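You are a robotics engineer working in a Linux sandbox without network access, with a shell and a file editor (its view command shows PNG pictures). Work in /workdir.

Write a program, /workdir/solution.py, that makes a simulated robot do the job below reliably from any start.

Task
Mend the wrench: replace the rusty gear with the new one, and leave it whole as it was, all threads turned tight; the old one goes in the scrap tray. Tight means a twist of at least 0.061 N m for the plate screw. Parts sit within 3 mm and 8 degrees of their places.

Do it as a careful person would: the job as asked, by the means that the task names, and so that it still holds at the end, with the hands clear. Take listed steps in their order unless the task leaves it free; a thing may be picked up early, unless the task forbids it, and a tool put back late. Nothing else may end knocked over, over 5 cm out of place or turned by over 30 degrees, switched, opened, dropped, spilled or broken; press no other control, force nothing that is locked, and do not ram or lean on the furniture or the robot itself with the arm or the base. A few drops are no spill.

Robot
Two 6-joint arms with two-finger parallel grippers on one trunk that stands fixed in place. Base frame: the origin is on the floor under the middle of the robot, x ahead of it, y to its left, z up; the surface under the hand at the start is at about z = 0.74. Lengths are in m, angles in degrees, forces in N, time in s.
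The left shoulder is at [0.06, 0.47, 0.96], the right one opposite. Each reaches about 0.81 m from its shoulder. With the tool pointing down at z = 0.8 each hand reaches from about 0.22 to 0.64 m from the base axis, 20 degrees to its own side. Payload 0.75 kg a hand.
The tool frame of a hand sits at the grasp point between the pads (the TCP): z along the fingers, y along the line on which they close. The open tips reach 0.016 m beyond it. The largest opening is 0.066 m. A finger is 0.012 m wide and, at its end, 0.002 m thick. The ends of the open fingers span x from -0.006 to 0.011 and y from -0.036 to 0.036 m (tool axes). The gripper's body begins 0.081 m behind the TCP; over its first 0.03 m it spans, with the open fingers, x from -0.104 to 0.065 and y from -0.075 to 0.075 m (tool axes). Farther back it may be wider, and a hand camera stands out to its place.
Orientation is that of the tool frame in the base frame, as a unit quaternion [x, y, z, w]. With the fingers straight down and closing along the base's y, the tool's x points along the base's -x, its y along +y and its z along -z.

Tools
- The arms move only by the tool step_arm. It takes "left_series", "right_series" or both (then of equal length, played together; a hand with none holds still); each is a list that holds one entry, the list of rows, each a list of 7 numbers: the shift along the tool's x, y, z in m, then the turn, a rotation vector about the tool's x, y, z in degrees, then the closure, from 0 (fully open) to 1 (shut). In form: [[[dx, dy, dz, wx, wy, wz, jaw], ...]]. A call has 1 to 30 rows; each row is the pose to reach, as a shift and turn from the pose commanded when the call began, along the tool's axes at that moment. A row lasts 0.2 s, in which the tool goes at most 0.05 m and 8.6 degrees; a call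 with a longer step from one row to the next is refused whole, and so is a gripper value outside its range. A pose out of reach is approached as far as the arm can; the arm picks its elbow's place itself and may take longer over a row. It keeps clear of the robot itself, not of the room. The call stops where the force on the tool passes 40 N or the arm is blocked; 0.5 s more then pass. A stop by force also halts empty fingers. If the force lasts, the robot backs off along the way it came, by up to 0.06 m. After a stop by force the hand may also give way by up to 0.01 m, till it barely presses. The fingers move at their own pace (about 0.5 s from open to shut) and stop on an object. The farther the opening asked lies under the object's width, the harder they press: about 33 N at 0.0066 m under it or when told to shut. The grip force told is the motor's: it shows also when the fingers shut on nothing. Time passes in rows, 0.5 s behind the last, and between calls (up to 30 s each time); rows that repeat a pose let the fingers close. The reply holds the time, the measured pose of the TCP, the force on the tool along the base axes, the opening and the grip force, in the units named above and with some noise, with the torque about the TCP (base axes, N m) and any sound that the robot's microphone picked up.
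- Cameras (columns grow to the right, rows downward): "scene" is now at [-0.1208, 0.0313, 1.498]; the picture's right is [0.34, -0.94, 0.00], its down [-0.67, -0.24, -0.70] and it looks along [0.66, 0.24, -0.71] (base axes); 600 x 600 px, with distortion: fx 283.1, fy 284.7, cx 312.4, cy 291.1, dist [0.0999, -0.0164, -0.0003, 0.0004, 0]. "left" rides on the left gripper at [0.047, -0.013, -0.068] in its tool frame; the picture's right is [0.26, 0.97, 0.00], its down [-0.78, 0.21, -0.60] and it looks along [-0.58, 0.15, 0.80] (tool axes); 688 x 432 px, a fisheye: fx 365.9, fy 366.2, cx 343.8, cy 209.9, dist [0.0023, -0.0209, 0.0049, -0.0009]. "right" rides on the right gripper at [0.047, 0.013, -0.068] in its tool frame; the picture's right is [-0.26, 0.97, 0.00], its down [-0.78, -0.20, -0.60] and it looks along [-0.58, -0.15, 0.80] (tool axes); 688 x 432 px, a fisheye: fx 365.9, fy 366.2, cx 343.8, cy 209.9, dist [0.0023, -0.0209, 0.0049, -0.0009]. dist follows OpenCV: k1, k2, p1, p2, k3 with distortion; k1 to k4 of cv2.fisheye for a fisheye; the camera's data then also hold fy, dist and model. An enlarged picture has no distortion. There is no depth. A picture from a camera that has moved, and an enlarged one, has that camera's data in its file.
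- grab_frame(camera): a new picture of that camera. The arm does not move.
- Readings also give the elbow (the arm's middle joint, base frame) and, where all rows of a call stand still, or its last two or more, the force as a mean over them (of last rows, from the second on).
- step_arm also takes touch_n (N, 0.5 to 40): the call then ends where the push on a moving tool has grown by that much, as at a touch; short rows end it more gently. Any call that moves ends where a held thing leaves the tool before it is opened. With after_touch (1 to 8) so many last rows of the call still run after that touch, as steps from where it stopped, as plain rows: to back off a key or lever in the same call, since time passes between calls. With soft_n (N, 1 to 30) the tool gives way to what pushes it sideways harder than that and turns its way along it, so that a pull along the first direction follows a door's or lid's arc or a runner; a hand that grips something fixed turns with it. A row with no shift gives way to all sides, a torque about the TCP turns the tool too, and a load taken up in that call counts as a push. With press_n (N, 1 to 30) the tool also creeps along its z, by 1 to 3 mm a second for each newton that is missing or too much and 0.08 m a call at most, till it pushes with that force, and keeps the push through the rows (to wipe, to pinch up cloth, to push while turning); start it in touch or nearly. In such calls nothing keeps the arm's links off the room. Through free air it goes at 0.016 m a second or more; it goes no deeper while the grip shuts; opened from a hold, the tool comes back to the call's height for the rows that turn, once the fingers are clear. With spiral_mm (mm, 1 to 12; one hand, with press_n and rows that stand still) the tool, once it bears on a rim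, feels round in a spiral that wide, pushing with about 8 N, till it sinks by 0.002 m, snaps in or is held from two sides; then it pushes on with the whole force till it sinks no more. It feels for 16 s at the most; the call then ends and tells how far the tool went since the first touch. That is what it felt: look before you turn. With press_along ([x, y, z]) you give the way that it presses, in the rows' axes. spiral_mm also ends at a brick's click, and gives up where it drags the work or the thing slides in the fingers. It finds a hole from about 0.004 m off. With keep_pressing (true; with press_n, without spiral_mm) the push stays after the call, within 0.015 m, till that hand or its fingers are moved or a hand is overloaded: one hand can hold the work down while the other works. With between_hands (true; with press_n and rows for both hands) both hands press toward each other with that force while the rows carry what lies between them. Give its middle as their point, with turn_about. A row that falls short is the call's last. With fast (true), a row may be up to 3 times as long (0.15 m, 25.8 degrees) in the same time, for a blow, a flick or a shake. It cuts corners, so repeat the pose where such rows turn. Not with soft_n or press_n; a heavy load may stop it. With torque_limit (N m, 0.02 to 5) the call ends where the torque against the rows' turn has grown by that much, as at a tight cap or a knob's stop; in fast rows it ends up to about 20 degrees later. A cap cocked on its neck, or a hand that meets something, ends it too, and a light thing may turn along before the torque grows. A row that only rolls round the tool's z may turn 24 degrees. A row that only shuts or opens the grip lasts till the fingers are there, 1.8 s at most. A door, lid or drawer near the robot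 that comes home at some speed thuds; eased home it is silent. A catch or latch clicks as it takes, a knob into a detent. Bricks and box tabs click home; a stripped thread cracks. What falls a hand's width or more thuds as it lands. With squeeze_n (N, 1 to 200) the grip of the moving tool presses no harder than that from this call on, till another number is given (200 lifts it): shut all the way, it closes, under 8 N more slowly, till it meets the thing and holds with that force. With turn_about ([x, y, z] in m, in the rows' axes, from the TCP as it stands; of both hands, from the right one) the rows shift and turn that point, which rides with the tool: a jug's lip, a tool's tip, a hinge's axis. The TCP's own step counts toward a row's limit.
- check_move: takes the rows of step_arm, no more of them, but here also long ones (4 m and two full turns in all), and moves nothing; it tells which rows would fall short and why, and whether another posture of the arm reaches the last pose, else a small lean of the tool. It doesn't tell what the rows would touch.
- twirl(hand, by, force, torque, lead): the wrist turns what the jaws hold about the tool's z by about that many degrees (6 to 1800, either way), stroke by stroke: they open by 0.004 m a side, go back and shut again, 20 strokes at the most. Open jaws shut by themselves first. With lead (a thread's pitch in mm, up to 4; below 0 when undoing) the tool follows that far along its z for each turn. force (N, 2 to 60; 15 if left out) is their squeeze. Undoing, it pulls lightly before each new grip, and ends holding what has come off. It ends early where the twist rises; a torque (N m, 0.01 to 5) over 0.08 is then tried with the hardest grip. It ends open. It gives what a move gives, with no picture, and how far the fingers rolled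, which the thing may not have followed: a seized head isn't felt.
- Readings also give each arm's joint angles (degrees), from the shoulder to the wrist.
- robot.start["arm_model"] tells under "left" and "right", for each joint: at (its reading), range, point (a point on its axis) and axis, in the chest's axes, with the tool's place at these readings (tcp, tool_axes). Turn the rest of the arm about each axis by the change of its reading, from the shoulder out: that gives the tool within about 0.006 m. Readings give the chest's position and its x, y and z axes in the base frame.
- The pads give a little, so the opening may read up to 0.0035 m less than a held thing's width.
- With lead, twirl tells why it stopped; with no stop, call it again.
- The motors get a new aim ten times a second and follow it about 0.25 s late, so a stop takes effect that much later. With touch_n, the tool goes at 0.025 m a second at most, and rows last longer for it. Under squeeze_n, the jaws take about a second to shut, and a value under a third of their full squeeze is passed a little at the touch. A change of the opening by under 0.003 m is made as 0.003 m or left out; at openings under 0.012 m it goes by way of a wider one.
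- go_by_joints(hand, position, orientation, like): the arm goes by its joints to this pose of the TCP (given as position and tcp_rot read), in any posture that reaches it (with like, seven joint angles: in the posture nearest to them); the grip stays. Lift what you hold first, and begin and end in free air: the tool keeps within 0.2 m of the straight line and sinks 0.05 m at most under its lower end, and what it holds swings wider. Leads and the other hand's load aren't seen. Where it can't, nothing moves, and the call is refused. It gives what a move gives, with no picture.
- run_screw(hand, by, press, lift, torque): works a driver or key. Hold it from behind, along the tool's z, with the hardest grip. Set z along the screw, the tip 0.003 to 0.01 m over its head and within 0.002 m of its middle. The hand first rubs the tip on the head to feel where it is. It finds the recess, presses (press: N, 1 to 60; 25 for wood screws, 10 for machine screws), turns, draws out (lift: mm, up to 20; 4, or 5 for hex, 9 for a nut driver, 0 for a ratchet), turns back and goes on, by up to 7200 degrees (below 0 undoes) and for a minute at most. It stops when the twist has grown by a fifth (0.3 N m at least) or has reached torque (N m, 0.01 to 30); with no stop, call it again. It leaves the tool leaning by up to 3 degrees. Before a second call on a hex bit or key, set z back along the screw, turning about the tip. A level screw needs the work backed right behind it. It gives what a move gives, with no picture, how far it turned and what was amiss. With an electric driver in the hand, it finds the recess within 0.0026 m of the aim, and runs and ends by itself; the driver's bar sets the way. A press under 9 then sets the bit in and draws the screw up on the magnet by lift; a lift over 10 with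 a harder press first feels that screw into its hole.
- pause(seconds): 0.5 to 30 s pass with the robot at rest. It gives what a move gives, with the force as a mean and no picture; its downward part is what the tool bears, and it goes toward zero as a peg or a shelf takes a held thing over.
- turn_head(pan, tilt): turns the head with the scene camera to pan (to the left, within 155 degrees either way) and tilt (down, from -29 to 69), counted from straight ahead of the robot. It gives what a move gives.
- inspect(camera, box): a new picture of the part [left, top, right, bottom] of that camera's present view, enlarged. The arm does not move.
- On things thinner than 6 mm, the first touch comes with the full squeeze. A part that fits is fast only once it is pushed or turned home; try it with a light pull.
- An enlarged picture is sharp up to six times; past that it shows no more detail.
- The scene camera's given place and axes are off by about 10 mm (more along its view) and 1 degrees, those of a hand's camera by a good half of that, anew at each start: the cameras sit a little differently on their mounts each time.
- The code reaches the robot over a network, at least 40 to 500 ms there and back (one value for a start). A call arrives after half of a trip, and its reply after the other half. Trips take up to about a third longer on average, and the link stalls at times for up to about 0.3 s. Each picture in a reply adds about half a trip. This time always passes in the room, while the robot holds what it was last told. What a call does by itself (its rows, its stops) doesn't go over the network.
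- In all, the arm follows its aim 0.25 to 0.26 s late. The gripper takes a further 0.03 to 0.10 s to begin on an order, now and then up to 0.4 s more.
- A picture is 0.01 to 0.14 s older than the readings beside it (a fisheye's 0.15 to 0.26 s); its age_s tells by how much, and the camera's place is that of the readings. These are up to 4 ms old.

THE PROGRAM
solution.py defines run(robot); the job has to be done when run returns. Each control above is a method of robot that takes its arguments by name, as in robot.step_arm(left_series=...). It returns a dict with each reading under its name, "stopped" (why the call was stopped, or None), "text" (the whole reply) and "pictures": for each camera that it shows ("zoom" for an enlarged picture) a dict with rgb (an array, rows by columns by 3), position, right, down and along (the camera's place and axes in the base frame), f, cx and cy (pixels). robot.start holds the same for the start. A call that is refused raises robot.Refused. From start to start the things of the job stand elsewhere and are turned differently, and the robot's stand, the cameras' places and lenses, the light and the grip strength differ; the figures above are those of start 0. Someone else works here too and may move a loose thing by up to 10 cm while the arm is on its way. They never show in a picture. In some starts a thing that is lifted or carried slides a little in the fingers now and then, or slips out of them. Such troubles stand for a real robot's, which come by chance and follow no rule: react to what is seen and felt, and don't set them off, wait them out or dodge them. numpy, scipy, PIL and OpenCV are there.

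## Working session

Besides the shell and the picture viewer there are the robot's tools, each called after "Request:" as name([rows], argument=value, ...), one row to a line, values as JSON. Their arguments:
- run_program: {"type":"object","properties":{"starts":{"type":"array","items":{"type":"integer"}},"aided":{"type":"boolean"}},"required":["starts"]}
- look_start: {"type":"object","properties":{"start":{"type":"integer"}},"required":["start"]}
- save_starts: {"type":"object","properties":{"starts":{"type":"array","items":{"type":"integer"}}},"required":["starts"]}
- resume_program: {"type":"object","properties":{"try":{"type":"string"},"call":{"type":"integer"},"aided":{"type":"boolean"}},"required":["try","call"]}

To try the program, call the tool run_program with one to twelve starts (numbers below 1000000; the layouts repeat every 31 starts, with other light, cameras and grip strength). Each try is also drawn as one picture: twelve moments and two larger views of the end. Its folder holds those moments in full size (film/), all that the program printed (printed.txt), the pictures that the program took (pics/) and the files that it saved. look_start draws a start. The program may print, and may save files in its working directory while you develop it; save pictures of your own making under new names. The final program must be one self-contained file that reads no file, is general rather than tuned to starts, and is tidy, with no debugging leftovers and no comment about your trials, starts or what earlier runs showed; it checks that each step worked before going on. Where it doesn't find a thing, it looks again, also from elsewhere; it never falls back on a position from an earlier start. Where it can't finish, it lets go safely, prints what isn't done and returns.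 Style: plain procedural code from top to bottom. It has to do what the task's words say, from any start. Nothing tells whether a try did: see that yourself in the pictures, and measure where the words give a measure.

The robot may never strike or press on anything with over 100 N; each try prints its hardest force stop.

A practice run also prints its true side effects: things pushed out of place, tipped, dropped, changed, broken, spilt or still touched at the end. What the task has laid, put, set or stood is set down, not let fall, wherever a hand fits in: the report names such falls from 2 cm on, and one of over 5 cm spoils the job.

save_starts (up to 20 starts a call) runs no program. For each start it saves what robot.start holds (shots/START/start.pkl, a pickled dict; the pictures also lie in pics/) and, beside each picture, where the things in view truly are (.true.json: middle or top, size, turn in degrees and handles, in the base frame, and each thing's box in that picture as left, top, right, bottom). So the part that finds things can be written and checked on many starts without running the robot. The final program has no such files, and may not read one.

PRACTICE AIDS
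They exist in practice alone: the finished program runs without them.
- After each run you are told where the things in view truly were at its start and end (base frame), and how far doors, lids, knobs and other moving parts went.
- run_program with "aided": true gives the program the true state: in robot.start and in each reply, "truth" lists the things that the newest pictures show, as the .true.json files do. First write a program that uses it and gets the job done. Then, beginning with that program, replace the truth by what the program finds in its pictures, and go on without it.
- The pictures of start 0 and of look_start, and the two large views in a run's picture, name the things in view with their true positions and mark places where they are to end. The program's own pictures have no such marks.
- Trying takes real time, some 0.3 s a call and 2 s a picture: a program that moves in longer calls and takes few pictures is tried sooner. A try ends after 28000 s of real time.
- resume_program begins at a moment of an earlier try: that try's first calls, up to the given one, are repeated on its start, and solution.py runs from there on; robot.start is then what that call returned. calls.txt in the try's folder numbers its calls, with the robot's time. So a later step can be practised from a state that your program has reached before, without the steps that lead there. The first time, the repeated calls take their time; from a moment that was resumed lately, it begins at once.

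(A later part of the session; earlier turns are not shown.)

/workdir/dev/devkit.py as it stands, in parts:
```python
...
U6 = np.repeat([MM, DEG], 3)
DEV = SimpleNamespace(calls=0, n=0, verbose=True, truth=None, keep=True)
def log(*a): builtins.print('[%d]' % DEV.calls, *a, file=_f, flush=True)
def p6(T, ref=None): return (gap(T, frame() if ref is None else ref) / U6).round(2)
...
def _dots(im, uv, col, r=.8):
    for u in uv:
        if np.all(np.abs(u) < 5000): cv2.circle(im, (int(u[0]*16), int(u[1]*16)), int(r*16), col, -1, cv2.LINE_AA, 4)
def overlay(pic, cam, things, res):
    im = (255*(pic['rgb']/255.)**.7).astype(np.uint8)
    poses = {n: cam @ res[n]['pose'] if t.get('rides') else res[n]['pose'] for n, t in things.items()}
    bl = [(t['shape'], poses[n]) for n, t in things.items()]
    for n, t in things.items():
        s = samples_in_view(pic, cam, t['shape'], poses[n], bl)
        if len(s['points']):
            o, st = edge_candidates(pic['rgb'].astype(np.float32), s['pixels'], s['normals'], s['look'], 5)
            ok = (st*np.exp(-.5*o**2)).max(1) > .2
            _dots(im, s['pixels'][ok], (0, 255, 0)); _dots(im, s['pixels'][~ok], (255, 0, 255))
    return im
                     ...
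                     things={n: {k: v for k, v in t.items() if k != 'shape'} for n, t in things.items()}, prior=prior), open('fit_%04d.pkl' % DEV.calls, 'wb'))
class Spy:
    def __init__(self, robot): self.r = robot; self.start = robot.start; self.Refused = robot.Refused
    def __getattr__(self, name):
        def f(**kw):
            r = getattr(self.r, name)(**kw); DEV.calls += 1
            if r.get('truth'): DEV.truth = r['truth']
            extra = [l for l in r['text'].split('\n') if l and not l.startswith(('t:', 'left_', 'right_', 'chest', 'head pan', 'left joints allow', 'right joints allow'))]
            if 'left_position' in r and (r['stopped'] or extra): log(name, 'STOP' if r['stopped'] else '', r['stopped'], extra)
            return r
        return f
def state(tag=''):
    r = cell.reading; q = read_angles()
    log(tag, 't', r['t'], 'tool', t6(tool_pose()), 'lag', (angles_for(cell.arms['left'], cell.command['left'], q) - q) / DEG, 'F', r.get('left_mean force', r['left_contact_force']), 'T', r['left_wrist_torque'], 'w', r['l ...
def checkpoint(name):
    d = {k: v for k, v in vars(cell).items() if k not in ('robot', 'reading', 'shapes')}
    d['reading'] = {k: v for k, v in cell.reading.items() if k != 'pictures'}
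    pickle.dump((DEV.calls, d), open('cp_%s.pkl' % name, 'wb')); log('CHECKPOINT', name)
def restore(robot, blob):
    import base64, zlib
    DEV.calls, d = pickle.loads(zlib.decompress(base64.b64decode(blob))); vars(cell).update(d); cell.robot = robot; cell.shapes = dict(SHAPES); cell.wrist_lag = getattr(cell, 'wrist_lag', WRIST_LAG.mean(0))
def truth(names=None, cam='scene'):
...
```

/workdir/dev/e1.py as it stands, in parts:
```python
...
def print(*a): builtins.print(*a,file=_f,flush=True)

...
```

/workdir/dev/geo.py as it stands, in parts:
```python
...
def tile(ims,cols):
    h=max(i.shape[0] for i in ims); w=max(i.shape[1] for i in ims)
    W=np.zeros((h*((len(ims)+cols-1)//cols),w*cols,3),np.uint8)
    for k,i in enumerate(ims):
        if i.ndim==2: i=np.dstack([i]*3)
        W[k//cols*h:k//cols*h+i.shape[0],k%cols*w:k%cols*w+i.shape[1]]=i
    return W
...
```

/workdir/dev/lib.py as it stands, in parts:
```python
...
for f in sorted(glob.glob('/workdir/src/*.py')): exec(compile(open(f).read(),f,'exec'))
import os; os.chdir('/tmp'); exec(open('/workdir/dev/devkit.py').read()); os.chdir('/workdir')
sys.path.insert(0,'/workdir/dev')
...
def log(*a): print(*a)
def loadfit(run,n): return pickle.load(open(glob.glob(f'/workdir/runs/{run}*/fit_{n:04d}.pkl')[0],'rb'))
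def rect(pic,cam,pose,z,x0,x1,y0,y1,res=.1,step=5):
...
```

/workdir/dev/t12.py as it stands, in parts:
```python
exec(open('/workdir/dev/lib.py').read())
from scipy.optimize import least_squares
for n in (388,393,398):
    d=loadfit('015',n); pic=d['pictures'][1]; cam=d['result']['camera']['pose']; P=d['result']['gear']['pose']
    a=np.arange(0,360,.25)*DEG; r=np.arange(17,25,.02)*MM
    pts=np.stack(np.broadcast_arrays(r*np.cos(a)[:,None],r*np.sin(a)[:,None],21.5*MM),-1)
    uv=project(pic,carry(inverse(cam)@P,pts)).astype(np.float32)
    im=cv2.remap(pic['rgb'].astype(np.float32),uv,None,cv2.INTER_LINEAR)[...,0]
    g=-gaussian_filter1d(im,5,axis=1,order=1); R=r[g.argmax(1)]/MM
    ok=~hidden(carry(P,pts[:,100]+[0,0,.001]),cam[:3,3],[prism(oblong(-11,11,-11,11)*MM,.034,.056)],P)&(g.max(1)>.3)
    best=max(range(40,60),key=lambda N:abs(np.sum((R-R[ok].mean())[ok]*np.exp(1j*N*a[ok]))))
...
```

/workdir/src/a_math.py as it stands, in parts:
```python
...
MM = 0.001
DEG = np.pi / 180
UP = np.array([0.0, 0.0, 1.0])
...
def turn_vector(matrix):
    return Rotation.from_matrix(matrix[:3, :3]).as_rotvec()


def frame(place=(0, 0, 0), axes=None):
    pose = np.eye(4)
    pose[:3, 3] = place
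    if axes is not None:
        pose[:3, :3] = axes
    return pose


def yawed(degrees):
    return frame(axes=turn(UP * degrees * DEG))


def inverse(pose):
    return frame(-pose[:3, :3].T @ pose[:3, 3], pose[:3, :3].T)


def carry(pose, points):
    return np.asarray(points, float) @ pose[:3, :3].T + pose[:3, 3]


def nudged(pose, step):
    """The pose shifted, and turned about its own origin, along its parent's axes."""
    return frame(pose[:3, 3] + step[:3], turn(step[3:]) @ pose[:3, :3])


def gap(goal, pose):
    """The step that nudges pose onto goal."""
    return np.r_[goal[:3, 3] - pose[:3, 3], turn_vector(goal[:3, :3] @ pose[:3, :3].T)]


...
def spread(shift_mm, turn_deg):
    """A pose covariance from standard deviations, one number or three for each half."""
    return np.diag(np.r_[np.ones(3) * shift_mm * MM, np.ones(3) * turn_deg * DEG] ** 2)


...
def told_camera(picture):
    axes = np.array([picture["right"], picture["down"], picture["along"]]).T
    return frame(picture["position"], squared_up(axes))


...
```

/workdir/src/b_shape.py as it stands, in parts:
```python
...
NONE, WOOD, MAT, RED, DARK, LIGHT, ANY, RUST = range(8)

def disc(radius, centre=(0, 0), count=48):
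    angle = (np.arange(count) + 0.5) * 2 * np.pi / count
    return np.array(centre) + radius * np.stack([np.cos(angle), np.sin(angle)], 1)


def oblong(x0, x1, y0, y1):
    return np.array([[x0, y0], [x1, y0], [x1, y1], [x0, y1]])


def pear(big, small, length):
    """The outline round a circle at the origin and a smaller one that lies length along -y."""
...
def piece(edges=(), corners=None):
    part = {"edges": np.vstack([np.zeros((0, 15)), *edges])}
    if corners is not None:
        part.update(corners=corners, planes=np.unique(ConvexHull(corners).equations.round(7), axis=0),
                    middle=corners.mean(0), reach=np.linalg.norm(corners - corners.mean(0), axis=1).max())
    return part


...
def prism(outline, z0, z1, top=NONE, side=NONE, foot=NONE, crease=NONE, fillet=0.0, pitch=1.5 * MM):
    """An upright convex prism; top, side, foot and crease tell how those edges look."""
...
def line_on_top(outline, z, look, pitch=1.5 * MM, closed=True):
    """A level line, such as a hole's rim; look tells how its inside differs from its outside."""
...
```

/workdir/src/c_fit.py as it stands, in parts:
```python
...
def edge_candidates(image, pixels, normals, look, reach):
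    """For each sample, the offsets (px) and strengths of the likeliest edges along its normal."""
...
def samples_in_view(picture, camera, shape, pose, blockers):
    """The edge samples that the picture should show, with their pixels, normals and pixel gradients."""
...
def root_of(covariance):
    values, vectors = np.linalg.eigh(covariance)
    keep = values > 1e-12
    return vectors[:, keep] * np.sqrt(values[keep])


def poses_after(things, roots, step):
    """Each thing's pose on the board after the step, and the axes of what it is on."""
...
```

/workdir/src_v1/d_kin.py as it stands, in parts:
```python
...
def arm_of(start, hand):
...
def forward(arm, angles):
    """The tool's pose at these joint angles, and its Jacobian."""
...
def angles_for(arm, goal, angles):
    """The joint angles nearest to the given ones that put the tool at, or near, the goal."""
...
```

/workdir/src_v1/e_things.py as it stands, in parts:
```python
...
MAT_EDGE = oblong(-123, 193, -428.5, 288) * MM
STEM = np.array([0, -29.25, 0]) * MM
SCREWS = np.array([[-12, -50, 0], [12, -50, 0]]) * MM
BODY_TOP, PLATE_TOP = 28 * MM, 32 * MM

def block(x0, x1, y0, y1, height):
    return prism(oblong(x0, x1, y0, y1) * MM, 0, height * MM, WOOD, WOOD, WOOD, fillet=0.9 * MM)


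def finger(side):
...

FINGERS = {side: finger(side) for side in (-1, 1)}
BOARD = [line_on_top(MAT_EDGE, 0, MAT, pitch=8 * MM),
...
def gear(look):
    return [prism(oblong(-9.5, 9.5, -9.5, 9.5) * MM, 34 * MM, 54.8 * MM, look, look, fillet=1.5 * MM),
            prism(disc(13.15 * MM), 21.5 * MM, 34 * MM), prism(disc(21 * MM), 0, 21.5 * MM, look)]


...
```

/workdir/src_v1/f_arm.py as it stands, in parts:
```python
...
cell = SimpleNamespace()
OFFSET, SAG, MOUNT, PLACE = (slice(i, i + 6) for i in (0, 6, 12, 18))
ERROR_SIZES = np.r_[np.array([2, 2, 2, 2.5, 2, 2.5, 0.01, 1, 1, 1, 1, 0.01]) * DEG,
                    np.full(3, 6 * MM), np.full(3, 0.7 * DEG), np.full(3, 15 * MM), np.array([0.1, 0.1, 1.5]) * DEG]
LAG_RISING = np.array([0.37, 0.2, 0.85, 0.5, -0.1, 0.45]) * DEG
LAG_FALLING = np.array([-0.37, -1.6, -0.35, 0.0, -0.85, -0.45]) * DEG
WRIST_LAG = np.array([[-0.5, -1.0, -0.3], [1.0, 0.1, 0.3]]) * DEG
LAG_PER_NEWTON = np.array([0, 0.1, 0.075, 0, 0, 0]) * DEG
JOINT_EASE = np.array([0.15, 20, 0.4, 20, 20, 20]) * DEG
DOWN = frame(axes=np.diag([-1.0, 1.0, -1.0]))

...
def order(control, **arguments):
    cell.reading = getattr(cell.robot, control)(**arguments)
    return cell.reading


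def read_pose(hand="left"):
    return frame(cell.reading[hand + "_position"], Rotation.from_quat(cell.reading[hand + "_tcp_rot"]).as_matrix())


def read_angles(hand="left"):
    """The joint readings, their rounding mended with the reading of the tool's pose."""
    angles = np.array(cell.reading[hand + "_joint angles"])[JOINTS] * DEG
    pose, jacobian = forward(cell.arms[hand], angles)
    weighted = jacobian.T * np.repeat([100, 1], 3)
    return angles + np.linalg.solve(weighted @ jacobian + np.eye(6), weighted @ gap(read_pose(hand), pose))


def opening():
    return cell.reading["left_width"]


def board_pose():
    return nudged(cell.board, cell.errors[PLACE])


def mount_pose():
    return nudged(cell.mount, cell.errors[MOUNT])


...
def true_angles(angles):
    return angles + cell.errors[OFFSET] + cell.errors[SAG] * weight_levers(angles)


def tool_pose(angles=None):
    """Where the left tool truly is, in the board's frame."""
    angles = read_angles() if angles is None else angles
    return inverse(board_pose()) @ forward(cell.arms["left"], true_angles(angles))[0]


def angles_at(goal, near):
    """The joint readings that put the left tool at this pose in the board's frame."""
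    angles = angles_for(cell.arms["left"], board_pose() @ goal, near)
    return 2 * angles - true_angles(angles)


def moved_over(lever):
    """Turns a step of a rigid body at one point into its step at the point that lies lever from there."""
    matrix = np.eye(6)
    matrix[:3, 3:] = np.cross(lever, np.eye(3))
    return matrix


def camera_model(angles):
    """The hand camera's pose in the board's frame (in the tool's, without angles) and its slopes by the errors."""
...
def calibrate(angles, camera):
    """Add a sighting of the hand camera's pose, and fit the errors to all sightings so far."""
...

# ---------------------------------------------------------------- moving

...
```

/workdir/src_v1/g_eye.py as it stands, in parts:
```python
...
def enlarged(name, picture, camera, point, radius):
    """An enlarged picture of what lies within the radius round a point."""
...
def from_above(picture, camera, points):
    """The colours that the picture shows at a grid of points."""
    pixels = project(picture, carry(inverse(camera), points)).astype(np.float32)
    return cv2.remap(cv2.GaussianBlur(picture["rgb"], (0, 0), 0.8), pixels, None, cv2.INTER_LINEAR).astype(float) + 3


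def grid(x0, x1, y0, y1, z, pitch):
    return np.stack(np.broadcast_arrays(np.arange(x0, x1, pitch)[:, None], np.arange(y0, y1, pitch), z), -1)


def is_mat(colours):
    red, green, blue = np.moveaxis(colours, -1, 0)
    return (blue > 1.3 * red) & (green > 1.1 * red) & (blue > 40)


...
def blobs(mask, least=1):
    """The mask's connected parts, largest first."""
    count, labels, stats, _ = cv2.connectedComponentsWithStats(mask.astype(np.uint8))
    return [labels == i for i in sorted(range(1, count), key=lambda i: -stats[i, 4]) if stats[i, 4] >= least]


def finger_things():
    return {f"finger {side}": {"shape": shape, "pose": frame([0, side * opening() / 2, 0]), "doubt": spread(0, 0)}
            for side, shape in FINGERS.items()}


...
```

View /workdir/pics/m.png

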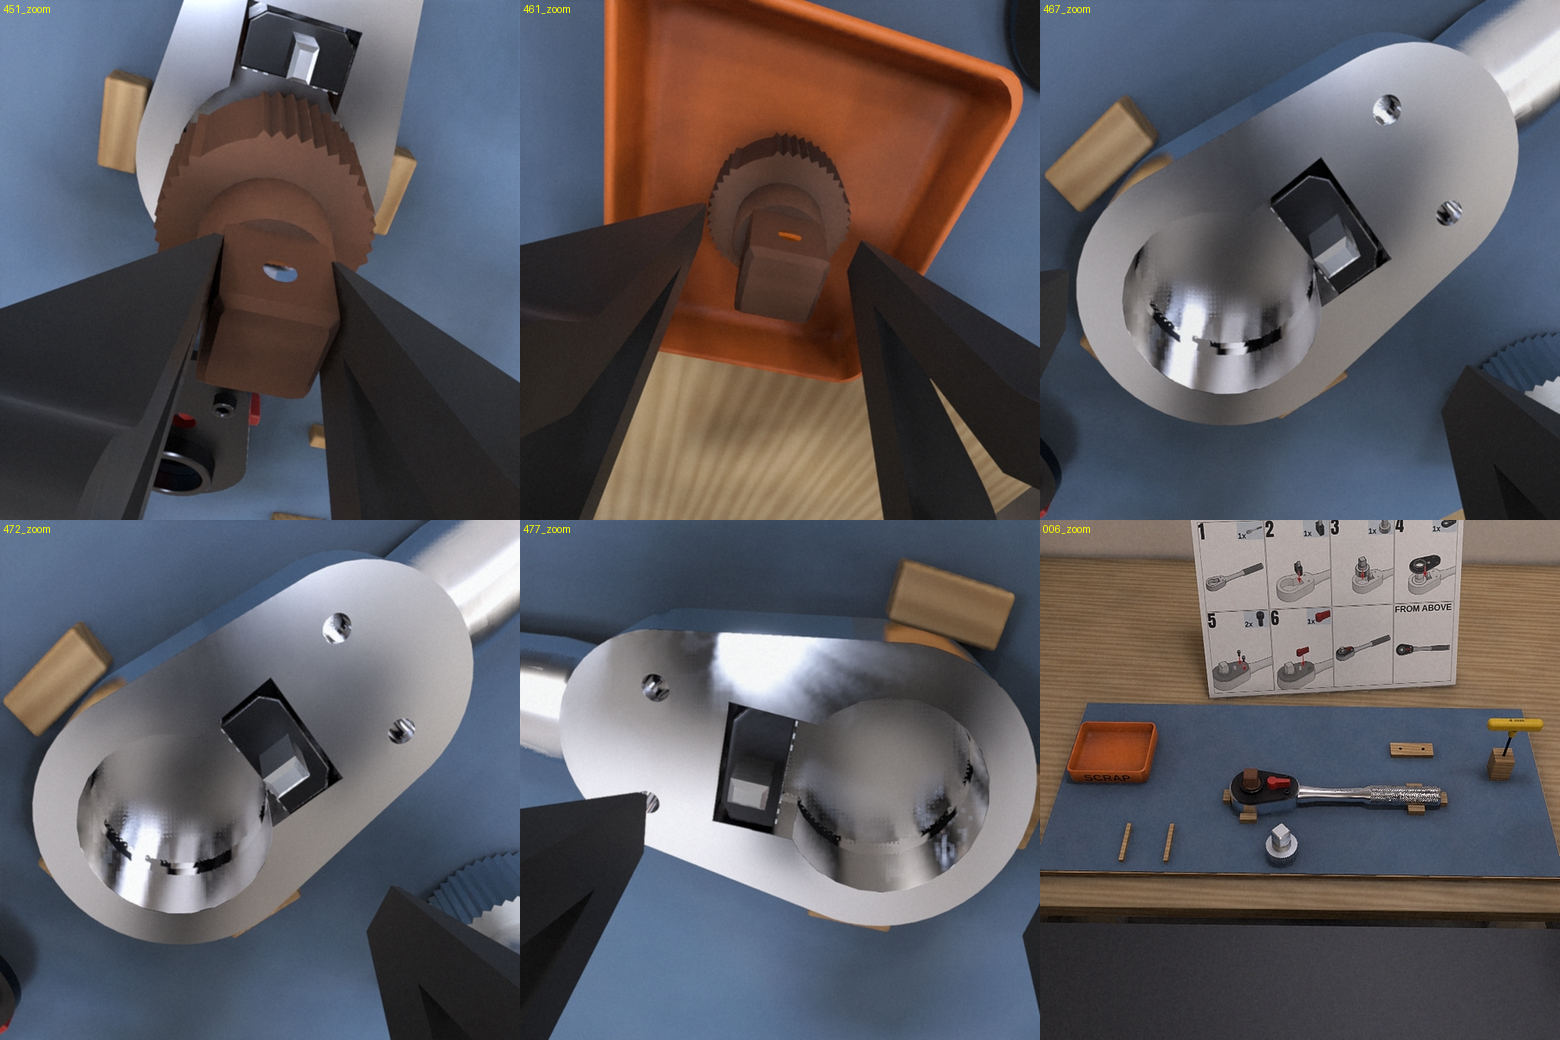

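```bash
cd /workdir && python3 - <<'EOF'
s=open('src/e_things.py').read()
a=s.index('FINGERS = ')
s=s[:a]+'''def gear(outline, facet, teeth):
    angle = np.arange(96) * np.pi / 48
    zigzag = np.tile([21.77, 20.4], 48)[:, None] * np.stack([np.cos(angle), np.sin(angle)], 1)
    facets = [line_on_top(carry(yawed(yaw), [[out, -6, 0], [out, 6, 0]])[:, :2] * MM, z * MM, facet, closed=False)
              for yaw in (0, 90, 180, 270) for out, z in ((8.15, 55), (9.5, 53.6))]
    return [prism(oblong(-9.5, 9.5, -9.5, 9.5) * MM, 34 * MM, (54.8 if outline else 53.4) * MM, outline, outline, fillet=1.5 * MM),
            prism(disc(13.15 * MM, 24), 21.7 * MM, 34 * MM), prism(disc(20 * MM, 24), 0, 21.2 * MM),
            line_on_top(zigzag * MM, 21.7 * MM, teeth), *facets]


BOARD = [line_on_top(MAT_EDGE, 0, MAT, pitch=8 * MM),
         block(32.65, 43.6, -8, 16, 11), block(-43.6, -32.65, -8, 16, 11), block(-10, 10, 32.7, 42.7, 11),
         block(14.8, 25.5, -247.4, -223.4, 11), block(-25.5, -14.8, -247.4, -223.4, 11),
         block(-10, 10, -282, -272, 11), block(83, 107, -270, -205, 9),
         block(-110, -50, 107, 113, 8), block(-110, -50, 167, 173, 8)]
BODY = [prism(pear(32, 23, 45.1) * MM, 0, BODY_TOP, top=ANY, crease=ANY),
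        prism(oblong(-14, 14, -270, -68) * MM, 0, 25 * MM),
        line_on_top(np.array([[-12.95, -24], [-12.95, -35.9], [12.95, -35.9], [12.95, -24]]) * MM, BODY_TOP, DARK, closed=False)]
PAWL = [prism(oblong(-2.35, 2.35, -3.6, 3.6) * MM, BODY_TOP, 41.2 * MM, top=ANY, side=ANY, crease=ANY, pitch=0.6 * MM),
        line_on_top(oblong(-1.55, 1.55, -2.8, 2.8) * MM, 42 * MM, ANY, pitch=0.6 * MM)]
PLATE = [prism(pear(30, 21, 45.1) * MM, 0, 4 * MM, top=ANY, foot=ANY), prism(disc(17.5 * MM, 24), 4 * MM, 12 * MM)]
LEVER = [prism(disc(7 * MM), 0.3 * MM, 13 * MM, RED, RED, fillet=0.5 * MM, pitch=MM),
         prism(np.array([[-2.4, -24.9], [2.4, -24.9], [3.95, -5], [-3.95, -5]]) * MM, 0.3 * MM, 13 * MM, RED, RED,
               fillet=0.5 * MM, pitch=MM)]
SCREW = [prism(disc(4.25 * MM), 0, 4.5 * MM, top=ANY, side=ANY, foot=ANY, crease=ANY, pitch=0.5 * MM)]
TRAY = [prism(np.vstack([disc(10 * MM, 16)[4 * i:4 * i + 4] + corner for i, corner in
                         enumerate(oblong(40, -40, 47.5, -47.5) * MM)]), 0, 28 * MM, top=RED, foot=RED, fillet=MM, pitch=3 * MM)]
FINGERS = {side: finger(side) for side in (-1, 1)}
SHAPES = {"board": BOARD, "body": BODY, "pawl": PAWL, "plate": PLATE, "lever": LEVER, "tray": TRAY,
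          "near screw": SCREW, "far screw": SCREW, "rusty gear": gear(RUST, NONE, NONE), "new gear": gear(NONE, ANY, LIGHT)}

# What each part of the whole wrench sits on, and where.
SEATS = {"pawl": ("body", STEM), "plate": ("body", UP * BODY_TOP), "lever": ("pawl", UP * PLATE_TOP),
         "rusty gear": ("body", UP * 6 * MM), "new gear": ("body", UP * 6 * MM),
         "near screw": ("plate", np.array([-12, -50, 4]) * MM), "far screw": ("plate", np.array([12, -50, 4]) * MM)}
SCREWS = ("near screw", "far screw")
'''
s=s.replace("SCREWS = np.array([[-12, -50, 0], [12, -50, 0]]) * MM\n","")
open('src/e_things.py','w').write(s)
s=open('src/b_shape.py').read()+''
s0=open('src/a_math.py').read()
for f in ('src/a_math.py','src/b_shape.py'):
    t=open(f).read()
    t=t.replace("def disc(radius, centre=(0, 0), count=48):","def disc(radius, count=48):").replace("np.array(centre) + radius *","radius *")
    open(f,'w').write(t)

s=open('src/g_eye.py').read()
a=s.index('def finger_things')
s=s[:a]+'''def thing(shape, on, pose, doubt=None):
    return {"shape": shape, "on": on, "pose": pose, "doubt": spread(0, 0) if doubt is None else doubt}


def flat(shift_mm, turn_deg):
    """The doubt of a thing that can only slide and turn on a level top."""
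    return spread([shift_mm, shift_mm, 0], [0, 0, turn_deg])


def known_things(doubts):
    """The board, the wrench, what is held, and the loose things that have a doubt."""
    names = [n for n in cell.places if bottom_of(n) in ("board", "body", "hand", *doubts)]
    return {n: thing(SHAPES[n], *cell.places[n], doubts.get(n)) for n in names}


def finger_things(on, outlined):
    return {f"finger {side}": thing([part if outlined else {**part, **piece()} for part in shape],
                                    on, frame([0, side * opening() / 2, 0])) for side, shape in FINGERS.items()}


def find_board():
    """Find the board in the scene camera; returns its rough pose in the base frame, or None."""
    picture = cell.robot.grab_frame(camera="scene")["pictures"]["scene"]
    camera = told_camera(picture)
    points = grid(0.1, 0.9, -0.7, 0.7, 0.75, 3 * MM)
    for mat in blobs(is_mat(from_above(picture, camera, points)), 8000)[:2]:
        middle, sides, angle = cv2.minAreaRect(points[mat][:, :2].astype(np.float32))
        yaw = (angle + 90 * (sides[0] > sides[1]) + 90) % 180 - 90
        close = enlarged("scene", picture, camera, [*middle, 0.75], 0.4)
        for half_turn in (0, 180):
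            board = frame([*middle, 0.75]) @ yawed(yaw + half_turn) @ frame([*-MAT_EDGE.mean(0), 0])
            things = {"camera": thing([], None, inverse(board) @ camera, spread(12, 0.8)), **known_things({})}
            result = fit([close], things)
            if result["board"]["share"] > 0.6:
                cell.scene_camera = result["camera"]["pose"]
                return camera @ inverse(cell.scene_camera)
    return None


def look_at_fingers():
    picture = cell.robot.grab_frame(camera="left")["pictures"]["left"]
    camera, slopes = camera_model(None)
    fingers = finger_things(None, True)
    doubt = slopes @ cell.error_doubt @ slopes.T + spread(1, 0.3)
    result = fit([picture], {"camera": thing([], None, camera, doubt), **fingers})
    seen = min(result[name]["share"] for name in fingers) > 0.6
    if seen:
        calibrate(None, result["camera"])
    return seen


def take_pictures(point=None, radius=0.05):
    """The hand camera's view, also enlarged round a point."""
    cell.pictures = [cell.robot.grab_frame(camera="left")["pictures"]["left"]]
    if point is not None:
        cell.pictures.append(enlarged("left", cell.pictures[0], camera_model(read_angles())[0], point, radius))


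def read_pictures(doubts):
    """Fit the known things to the hand camera's last pictures; doubts tells how far off their places may be."""
    camera, slopes = camera_model(read_angles())
    return fit(cell.pictures, {"camera": thing([], None, camera, slopes @ cell.error_doubt @ slopes.T + spread(0.5, 0.15)),
                               "hand": thing([], "camera", inverse(mount_pose())),
                               **finger_things("hand", False), **known_things(doubts)})


def look(point=None, radius=0.05, doubts=None):
    """Look, and correct the arm's errors and the things' places. Returns the names of the things recognised."""
    doubts = {"body": flat(0.7, 0.25), **(doubts or {})}
    take_pictures(point, radius)
    result = read_pictures(doubts)
    seen = [name for name in cell.places if name in result and result[name]["share"] > 0.55]
    if "board" in seen and result["board"]["shown"] > 100:
        calibrate(read_angles(), result["camera"])
    for name in set(doubts) & {"body", *seen}:
        cell.places[name] = (cell.places[name][0], result[name]["pose"])
    return seen
'''
open('src/g_eye.py','w').write(s)

s=open('src/f_arm.py').read()
a=s.index('# ---------------------------------------------------------------- moving')
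s=s[:a]+'''# ---------------------------------------------------------------- where things are
# cell.places gives for each thing what it is on (None for the table) and its pose there.

def place_of(name):
    if name in (None, "hand"):
        return tool_pose() if name else frame()
    on, pose = cell.places[name]
    return place_of(on) @ pose


def bottom_of(name):
    """The hand, or the lowest thing of the pile that this one is part of."""
    return bottom_of(cell.places[name][0]) if name != "hand" and cell.places[name][0] else name


def attach(name, on):
    cell.places[name] = (on, inverse(place_of(on)) @ place_of(name))


def seat_of(name):
    return place_of(SEATS[name][0]) @ frame(SEATS[name][1])


# ---------------------------------------------------------------- moving

def upright(place, yaw):
    return frame(place) @ yawed(yaw) @ DOWN


def raised(pose, height):
    return frame(UP * height) @ pose


def play(hand, rows, **options):
    """Run rows of (pose in the base frame, opening); returns why the arm stopped, or None."""
    for first in range(0, len(rows), 30):
        series = []
        for pose, width in rows[first:first + 30]:
            step = inverse(cell.command[hand]) @ pose
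            series.append([*map(float, np.r_[step[:3, 3], turn_vector(step) / DEG, 1 - width / WIDEST])])
        stopped = order("step_arm", **{hand + "_series": [series]}, **options)["stopped"]
        cell.command[hand], cell.width[hand] = read_pose(hand) if stopped else pose, width
        if stopped:
            break
    return stopped


def send(hand, poses, width=None, hold=0):
    """Command these poses of the base frame in turn, in rows that are short enough."""
    path, last = [], cell.command[hand]
    for pose in poses + poses[-1:] * hold:
        step = gap(pose, last)
        count = int(max(np.linalg.norm(step[:3]) / 0.045, np.linalg.norm(step[3:]) / (8.3 * DEG))) + 1
        path += [nudged(last, step * (i + 1) / count) for i in range(count)]
        last = pose
    width = cell.width[hand] if width is None else width
    for first in range(0, len(path), 20):
        if play(hand, [(pose, width) for pose in path[first:first + 20]]):
            break
    return cell.reading["stopped"]
'''
s=s[:s.index('def play(')]+'''def send(hand, poses, width=None, hold=0):
    """Command these poses of the base frame in turn; returns why the arm stopped, or None."""
    if width is not None:
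        cell.jaw[hand] = 1 - width / WIDEST
    path, last = [], cell.command[hand]
    for pose in poses + poses[-1:] * hold:
        step = gap(pose, last)
        count = int(max(np.linalg.norm(step[:3]) / 0.045, np.linalg.norm(step[3:]) / (8.3 * DEG))) + 1
        path += [nudged(last, step * (i + 1) / count) for i in range(count)]
        last = pose
    for first in range(0, len(path), 20):
        steps = [inverse(cell.command[hand]) @ pose for pose in path[first:first + 20]]
        rows = [[*map(float, np.r_[step[:3, 3], turn_vector(step) / DEG, cell.jaw[hand]])] for step in steps]
        if order("step_arm", **{hand + "_series": [rows]})["stopped"]:
            cell.command[hand] = read_pose(hand)
            break
        cell.command[hand] = path[first:first + 20][-1]
    return cell.reading["stopped"]


def set_jaws(width):
    send("left", [cell.command["left"]], width)


def roll(degrees, width, **options):
    """Set the jaws, then roll the left wrist; a positive roll tightens a screw."""
    cell.jaw["left"] = 1 - width / WIDEST
    turns = np.r_[np.linspace(0, degrees, int(abs(degrees) / 23.9) + 2), degrees]
    stopped = order("step_arm", left_series=[[[0, 0, 0, 0, 0, float(t), cell.jaw["left"]] for t in turns]], **options)["stopped"]
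    cell.command["left"] = read_pose() if stopped else cell.command["left"] @ yawed(degrees)
    return stopped


def roll_for(goal):
    """The wrist's roll at this pose of the tool in the board's frame."""
    arm, goal = cell.arms["left"], board_pose() @ goal
    out = goal[:3, 3] - arm["point"][0]
    return np.angle(-(goal[0, 0] + 1j * goal[1, 0]) / (out[0] + 1j * out[1])) - cell.errors[OFFSET][5]


def glide(goal, width=None):
    """Move the left tool straight to a pose in the board's frame, allowing for the joints' friction."""
    angles = read_angles()
    lag = angles_for(cell.arms["left"], cell.command["left"], angles) - angles
    start = tool_pose(angles)
    step = gap(goal, start)
    yaw = turn_vector(goal @ inverse(start))[2]
    yaw += 2 * np.pi * np.round((roll_for(goal) - angles[5] - yaw) / (2 * np.pi))
    step[3:] = turn_vector(yawed(-yaw / DEG) @ goal @ inverse(start))
    count = int(max(np.linalg.norm(step[:3]) / 0.025, abs(yaw) / (7.5 * DEG), np.linalg.norm(step[3:]) / (5 * DEG))) + 1
    poses = []
    for part in np.r_[np.arange(1, count), count - 0.25, count] / count:
        pose = nudged(nudged(start, step * part), np.r_[0, 0, 0, 0, 0, yaw * part])
        before, angles = angles, angles_at(pose, angles)
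        share = np.clip(np.abs(angles - before) / (0.3 * DEG), 0, 1)
        lag += share * np.where(angles > before, np.maximum(LAG_RISING - lag, 0), np.minimum(LAG_FALLING - lag, 0))
        poses.append(forward(cell.arms["left"], angles + lag)[0])
    return send("left", poses, width, hold=1)


def miss(goal):
    """The step from the tool to the goal, taken at the fingertips or at the foot of what they hold."""
    return gap(goal @ frame(cell.point), tool_pose() @ frame(cell.point))


def steer(goal, rise, force=0.0):
    """One small step: the tool rises (or sinks) by so much, presses down harder by force, and makes for the goal's axis.

    The wrist does most of the sideways work and the shoulder the height, since the big joints stick.
    """
    arm, angles = cell.arms["left"], read_angles()
    lag = angles_for(arm, cell.command["left"], angles) - angles
    step = miss(goal)
    step[2] = rise
    tool, jacobian = forward(arm, true_angles(angles))
    jacobian = np.kron(np.eye(2), board_pose()[:3, :3].T) @ moved_over(tool[:3, :3] @ cell.point) @ jacobian
    weighted = jacobian.T @ np.linalg.inv(spread(0.1, 0.5))
    change = np.linalg.solve(weighted @ jacobian + np.diag(JOINT_EASE ** -2.0), weighted @ step)
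    cell.wrist_lag = np.clip(0.7 * cell.wrist_lag + 0.3 * lag[3:], *WRIST_LAG)
    lag[3:] = cell.wrist_lag
    if rise:
        lag[1] = min(lag[1], -1.5 * DEG) if rise > 0 else max(lag[1], -0.25 * DEG)
    send("left", [forward(arm, angles + change + lag + force * LAG_PER_NEWTON)[0]], hold=2)


def push():
    """The upward force that the left hand reads, the joints' friction included."""
    return cell.reading.get("left_mean force", cell.reading["left_contact_force"])[2]


def lower(goal, force=5.5, pace=3 * MM):
    """Sink along the goal's axis; returns whether the tool got there before it met something."""
    for _ in range(40):
        left = -miss(goal)[2]
        if left < 0.5 * MM:
            return True
        steer(goal, -np.clip(left / 2, min(left, pace), 4 * pace))
        if push() > force:
            break
    return False


def lift(goal, pace=8 * MM):
    """Rise along the goal's axis; returns whether the tool got there without pulling hard."""
    for _ in range(20):
        if miss(goal)[2] < 0:
            return True
        steer(goal, min(pace, miss(goal)[2] + 2 * MM))
        if push() < -35:
            break
    return False
'''
s=s.replace("DOWN = frame(","WIDEST = 0.066\nTIPS = UP * 16 * MM\nDOWN = frame(")
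open('src/f_arm.py','w').write(s)
EOF
cat > src/h_job.py <<'EOF'


# ---------------------------------------------------------------- the job

def wake(robot):
    cell.robot, cell.reading = robot, robot.start
    cell.arms = {hand: arm_of(robot.start, hand) for hand in ("left", "right")}
    cell.command = {hand: read_pose(hand) for hand in cell.arms}
    cell.jaw = {hand: 0.0 for hand in cell.arms}
    cell.mount = inverse(read_pose()) @ told_camera(robot.start["pictures"]["left"])
    cell.errors, cell.error_doubt, cell.sightings = 0 * ERROR_SIZES, np.diag(ERROR_SIZES ** 2), []
    cell.wrist_lag, cell.point = WRIST_LAG.mean(0), TIPS
    cell.places = {"board": (None, frame()), "body": (None, frame())}
    cell.places.update({name: (on, frame(place)) for name, (on, place) in SEATS.items() if name != "new gear"})
EOF
python3 - <<'EOF'
s=open('/workdir/dev/devkit.py').read()
a=s.index('def overlay('); b=s.index('class Spy')
s=s[:a]+'''def fitted(things, res):
    T = {n: {**t, 'pose': res[n]['pose']} for n, t in things.items()}
    return poses_after(T, {n: np.zeros((6, 1)) for n in T}, np.zeros(1))[0]
def overlay(pic, things, res):
    im = (255*(pic['rgb']/255.)**.7).astype(np.uint8)
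    poses = fitted(things, res)
    bl = [(t['shape'], poses[n]) for n, t in things.items()]
    for n, t in things.items():
        s = samples_in_view(pic, poses['camera'], t['shape'], poses[n], bl)
        if s:
            o, st = edge_candidates(pic['rgb'].astype(np.float32), s['pixels'], s['normals'], s['look'], 5)
            ok = (st*np.exp(-.5*o**2)).max(1) > .2
            _dots(im, s['pixels'][ok], (0, 255, 0)); _dots(im, s['pixels'][~ok], (255, 0, 255))
    return im
_fit = fit
def fit(pictures, things):
    t0 = time.process_time(); result = _fit(pictures, things); t0 = time.process_time() - t0
    if not DEV.verbose: return result
    cam, prior = result['camera']['pose'], things['camera']['pose']
    at = frame([0, 0, .12])
    log('fit %.1fs' % t0, 'cam', p6(cam @ at, prior @ at), ' '.join('%s %d%%/%d' % (n, 100*r['share'], r['shown']) for n, r in result.items() if r['shown']))
    for n, t in things.items():
        if t['doubt'].any() and n != 'camera' and result[n]['shown']:
            P = result[n]['pose']
            log('    ', n, 'on', t['on'], p6(DOWN @ P if t['on'] == 'hand' else P), 'sd', np.sqrt(np.diag(result[n]['doubt'])) / U6)
    if DEV.keep:
        DEV.n = DEV.n + 1 if DEV.last == DEV.calls else 0; DEV.last = DEV.calls
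        if DEV.n == 0: pickle.dump(pictures, open('pic_%04d.pkl' % DEV.calls, 'wb'))
        pickle.dump(dict(result=result, things={n: {k: v for k, v in t.items() if k != 'shape'} for n, t in things.items()}), open('fit_%04d_%d.pkl' % (DEV.calls, DEV.n), 'wb'))
    return result
def _logged(f):
    def g(*a, **k):
        r = f(*a, **k); state(f.__name__ + (' miss %s' % (miss(a[0])[:3] / MM).round(1) if f.__name__ in ('steer', 'glide') else '')); return r
    return g
steer, glide, roll, set_jaws = map(_logged, (steer, glide, roll, set_jaws))
'''+s[b:]
s=s.replace("truth=None, keep=True)","truth=None, keep=True, last=-1)")
s=s.replace("cell.shapes = dict(SHAPES); cell.wrist_lag = getattr(cell, 'wrist_lag', WRIST_LAG.mean(0))","cell.point = getattr(cell, 'point', TIPS)")
s=s.replace("('robot', 'reading', 'shapes')","('robot', 'reading', 'pictures')")
open('/workdir/dev/devkit.py','w').write(s)
s=open('/workdir/dev/lib.py').read()
s=s.replace("def loadfit(run,n):","DEV.keep=False\ndef oldfit(run,n):")
s+='''
def rundir(run): return glob.glob(f'/workdir/runs/{run}' if '_' in run else f'/workdir/runs/{run}_*')[0]
def loadfit(run,n,k=0):
    d=pickle.load(open(f'{rundir(run)}/fit_{n:04d}_{k}.pkl','rb')); d['pictures']=pickle.load(open(f'{rundir(run)}/pic_{n:04d}.pkl','rb'))
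    for name,t in d['things'].items():
        if name.startswith('finger'):
            t['shape']=[p if t['on'] is None else {**p,**piece()} for p in FINGERS[int(name.split()[1])]]
        else: t['shape']=SHAPES.get(name,[])
    return d
def loadcp(run,name):
    n,d=pickle.load(open(f'{rundir(run)}/cp_{name}.pkl','rb')); vars(cell).update(d)
def sheet(ims,cols=3,size=520,labels=None):
    ims=[cv2.resize(im,(size,int(size*im.shape[0]/im.shape[1])),interpolation=cv2.INTER_AREA) for im in ims]
    h=max(im.shape[0] for im in ims); W=np.zeros((h*((len(ims)+cols-1)//cols),cols*size,3),np.uint8)
    for i,im in enumerate(ims):
        if labels: cv2.putText(im,str(labels[i]),(3,14),0,.5,(255,255,0),1,cv2.LINE_AA)
        W[i//cols*h:i//cols*h+im.shape[0],i%cols*size:(i%cols+1)*size]=im
    cv2.imwrite('/workdir/pics/m.png',W[...,::-1])
'''
open('/workdir/dev/lib.py','w').write(s)
open('/workdir/dev/ov.py','w').write('''exec(open('/workdir/dev/lib.py').read())
# ov.py cols size run:call[:k[:pic]] ...   (r prefix = refit)
ims=[]; run=None
for a in sys.argv[3:]:
    if '_' in a: run=a; continue
    re=a.startswith('r'); p=[int(v) for v in a.lstrip('r').split(':')]+[0,-1][a.count(':'):]
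    d=loadfit(run,p[0],p[1]); res=fit(d['pictures'],d['things']) if re else d['result']
    ims.append((run+' '+a,overlay(d['pictures'][p[2]],d['things'],res)))
sheet([i for _,i in ims],int(sys.argv[1]),int(sys.argv[2]),[l for l,_ in ims])
''')
EOF
cat > dev/t13.py <<'EOF'
exec(open('/workdir/dev/lib.py').read())
loadcp('015','hover')
for yaw in (0,90,-150):
    g=upright([0,0,.1],yaw); q=read_angles(); q[5]=roll_for(g); print(yaw, roll_for(g)/DEG, angles_at(g,q)/DEG)
print(cell.arms['left']['range']/DEG)
rng=np.random.default_rng(0); ims=[]; DEV.verbose=False
for n in (388,393,398,405,412,417):
    d=oldfit('015',n); r=d['result']; held=d['things']['gear'].get('rides'); cell.reading['left_width']=d['width']
    P=r['gear']['pose']; P=d['mount']@P if held else P
    D=flat(4,8)
    if held:
        M=moved_over(P[:3,3]-TIPS); D=M@spread([1.5,.2,2],[.4,3,.4])@M.T
    out=[]
    for k in range(6):
        T={'camera':thing([],None,r['camera']['pose'],spread(.5,.15)),'hand':thing([],'camera',inverse(d['mount'])),**finger_things('hand',False),'board':thing(BOARD,None,frame()),
           'new gear':thing(SHAPES['new gear'],'hand' if held else None,nudged(P,root_of(D)@rng.normal(size=6 if held else 3)*(k>0)),D)}
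        t=time.time(); res=fit(d['pictures'],T); Q=res['new gear']['pose']
        print(n,p6(DOWN@Q if held else Q),'%.2f'%res['new gear']['share'],res['new gear']['shown'],'%.2fs'%(time.time()-t))
        if k==0: ims.append(overlay(d['pictures'][1],T,res))
sheet(ims)
EOF
python3 dev/t13.py
```

```text
0 46.604655496800625 [47.45 40.25 69.03 -1.2  70.95 46.63]
90 136.60477793240076 [ 47.45  40.25  69.04  -1.2   70.89 136.64]
-150 -103.39535727358985 [  47.46   40.25   69.04   -1.28   70.91 -103.33]
[[-175.  175.]
 [-104.   70.]
 [   2.  178.]
 [-175.  175.]
 [-105.  126.]
 [-175.  175.]]
388 [-90.94 -46.11   0.     0.     0.    42.34] 0.99 273 0.15s
388 [-90.94 -46.11   0.     0.     0.    42.34] 0.99 273 0.14s
388 [-90.94 -46.09   0.     0.     0.    42.34] 0.99 273 0.16s
388 [-90.94 -46.13   0.     0.     0.    42.35] 0.99 273 0.14s
388 [-90.94 -46.14   0.     0.     0.    42.34] 0.99 273 0.22s
388 [-90.94 -46.12   0.     0.     0.    42.34] 0.99 273 0.16s
393 [-90.99 -46.32   0.     0.     0.    42.38] 0.94 273 0.10s
393 [-91.   -46.31   0.     0.     0.    42.37] 0.95 274 0.15s
393 [-90.99 -46.33   0.     0.     0.    34.92] 0.74 266 0.23s
393 [-91.   -46.34   0.     0.     0.    42.38] 0.95 274 0.14s
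393 [-90.99 -46.34   0.     0.     0.    42.38] 0.94 274 0.14s
393 [-90.99 -46.32   0.     0.     0.    42.38] 0.94 274 0.15s
398 [-91.   -46.22   0.     0.     0.    42.35] 0.90 270 0.19s
398 [-91.   -46.21   0.     0.     0.    42.36] 0.90 270 0.31s
398 [-90.99 -46.21   0.     0.     0.    42.35] 0.90 270 0.18s
398 [-90.98 -46.25   0.     0.     0.    49.84] 0.70 274 0.34s
398 [-90.99 -46.2    0.     0.     0.    42.35] 0.90 270 0.19s
398 [-90.98 -46.26   0.     0.     0.    49.84] 0.70 274 0.17s
405 [ -1.46  -0.09 -53.29  -0.46   0.5    0.43] 0.98 224 0.10s
405 [ -1.47  -0.08 -53.24  -0.44   0.48   0.46] 0.98 224 0.14s
405 [ -1.46  -0.01 -53.34  -0.39   0.54   0.62] 0.98 227 0.17s
405 [ -1.46  -0.07 -53.29  -0.44   0.5    0.52] 0.98 225 0.15s
405 [ -1.47  -0.08 -53.32  -0.46   0.54   0.47] 0.98 224 0.14s
405 [ -1.45  -0.18 -53.26  -0.56   0.46   0.27] 0.98 225 0.13s
412 [ -1.46  -0.07 -53.3   -0.45   0.49   0.4 ] 0.98 225 0.07s
412 [ -1.45  -0.02 -53.31  -0.38   0.49   0.52] 0.98 224 0.17s
412 [ -1.46  -0.06 -53.28  -0.43   0.48   0.47] 0.98 224 0.15s
412 [ -1.46  -0.12 -53.26  -0.48   0.46   0.35] 0.98 224 0.08s
412 [ -1.45  -0.06 -53.28  -0.42   0.45   0.38] 0.98 225 0.14s
412 [ -1.46  -0.02 -53.34  -0.4    0.52   0.52] 0.98 225 0.15s
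417 [ -2.11  -0.09 -52.38   1.03   0.54   0.11] 0.54 218 0.18s
417 [ -1.95   0.06 -52.52   1.16   0.48   0.01] 0.51 217 0.22s
417 [ -3.43  -0.39 -48.25   1.19   1.7   -0.31] 0.44 219 0.21s
417 [ -2.94  -0.46 -53.04   0.25  -2.56  -0.07] 0.23 239 0.20s
417 [ -2.14  -0.08 -52.36   1.04   0.57   0.19] 0.52 217 0.13s
417 [ -2.02   0.17 -52.5    1.3    0.53   0.62] 0.56 218 0.18s
```

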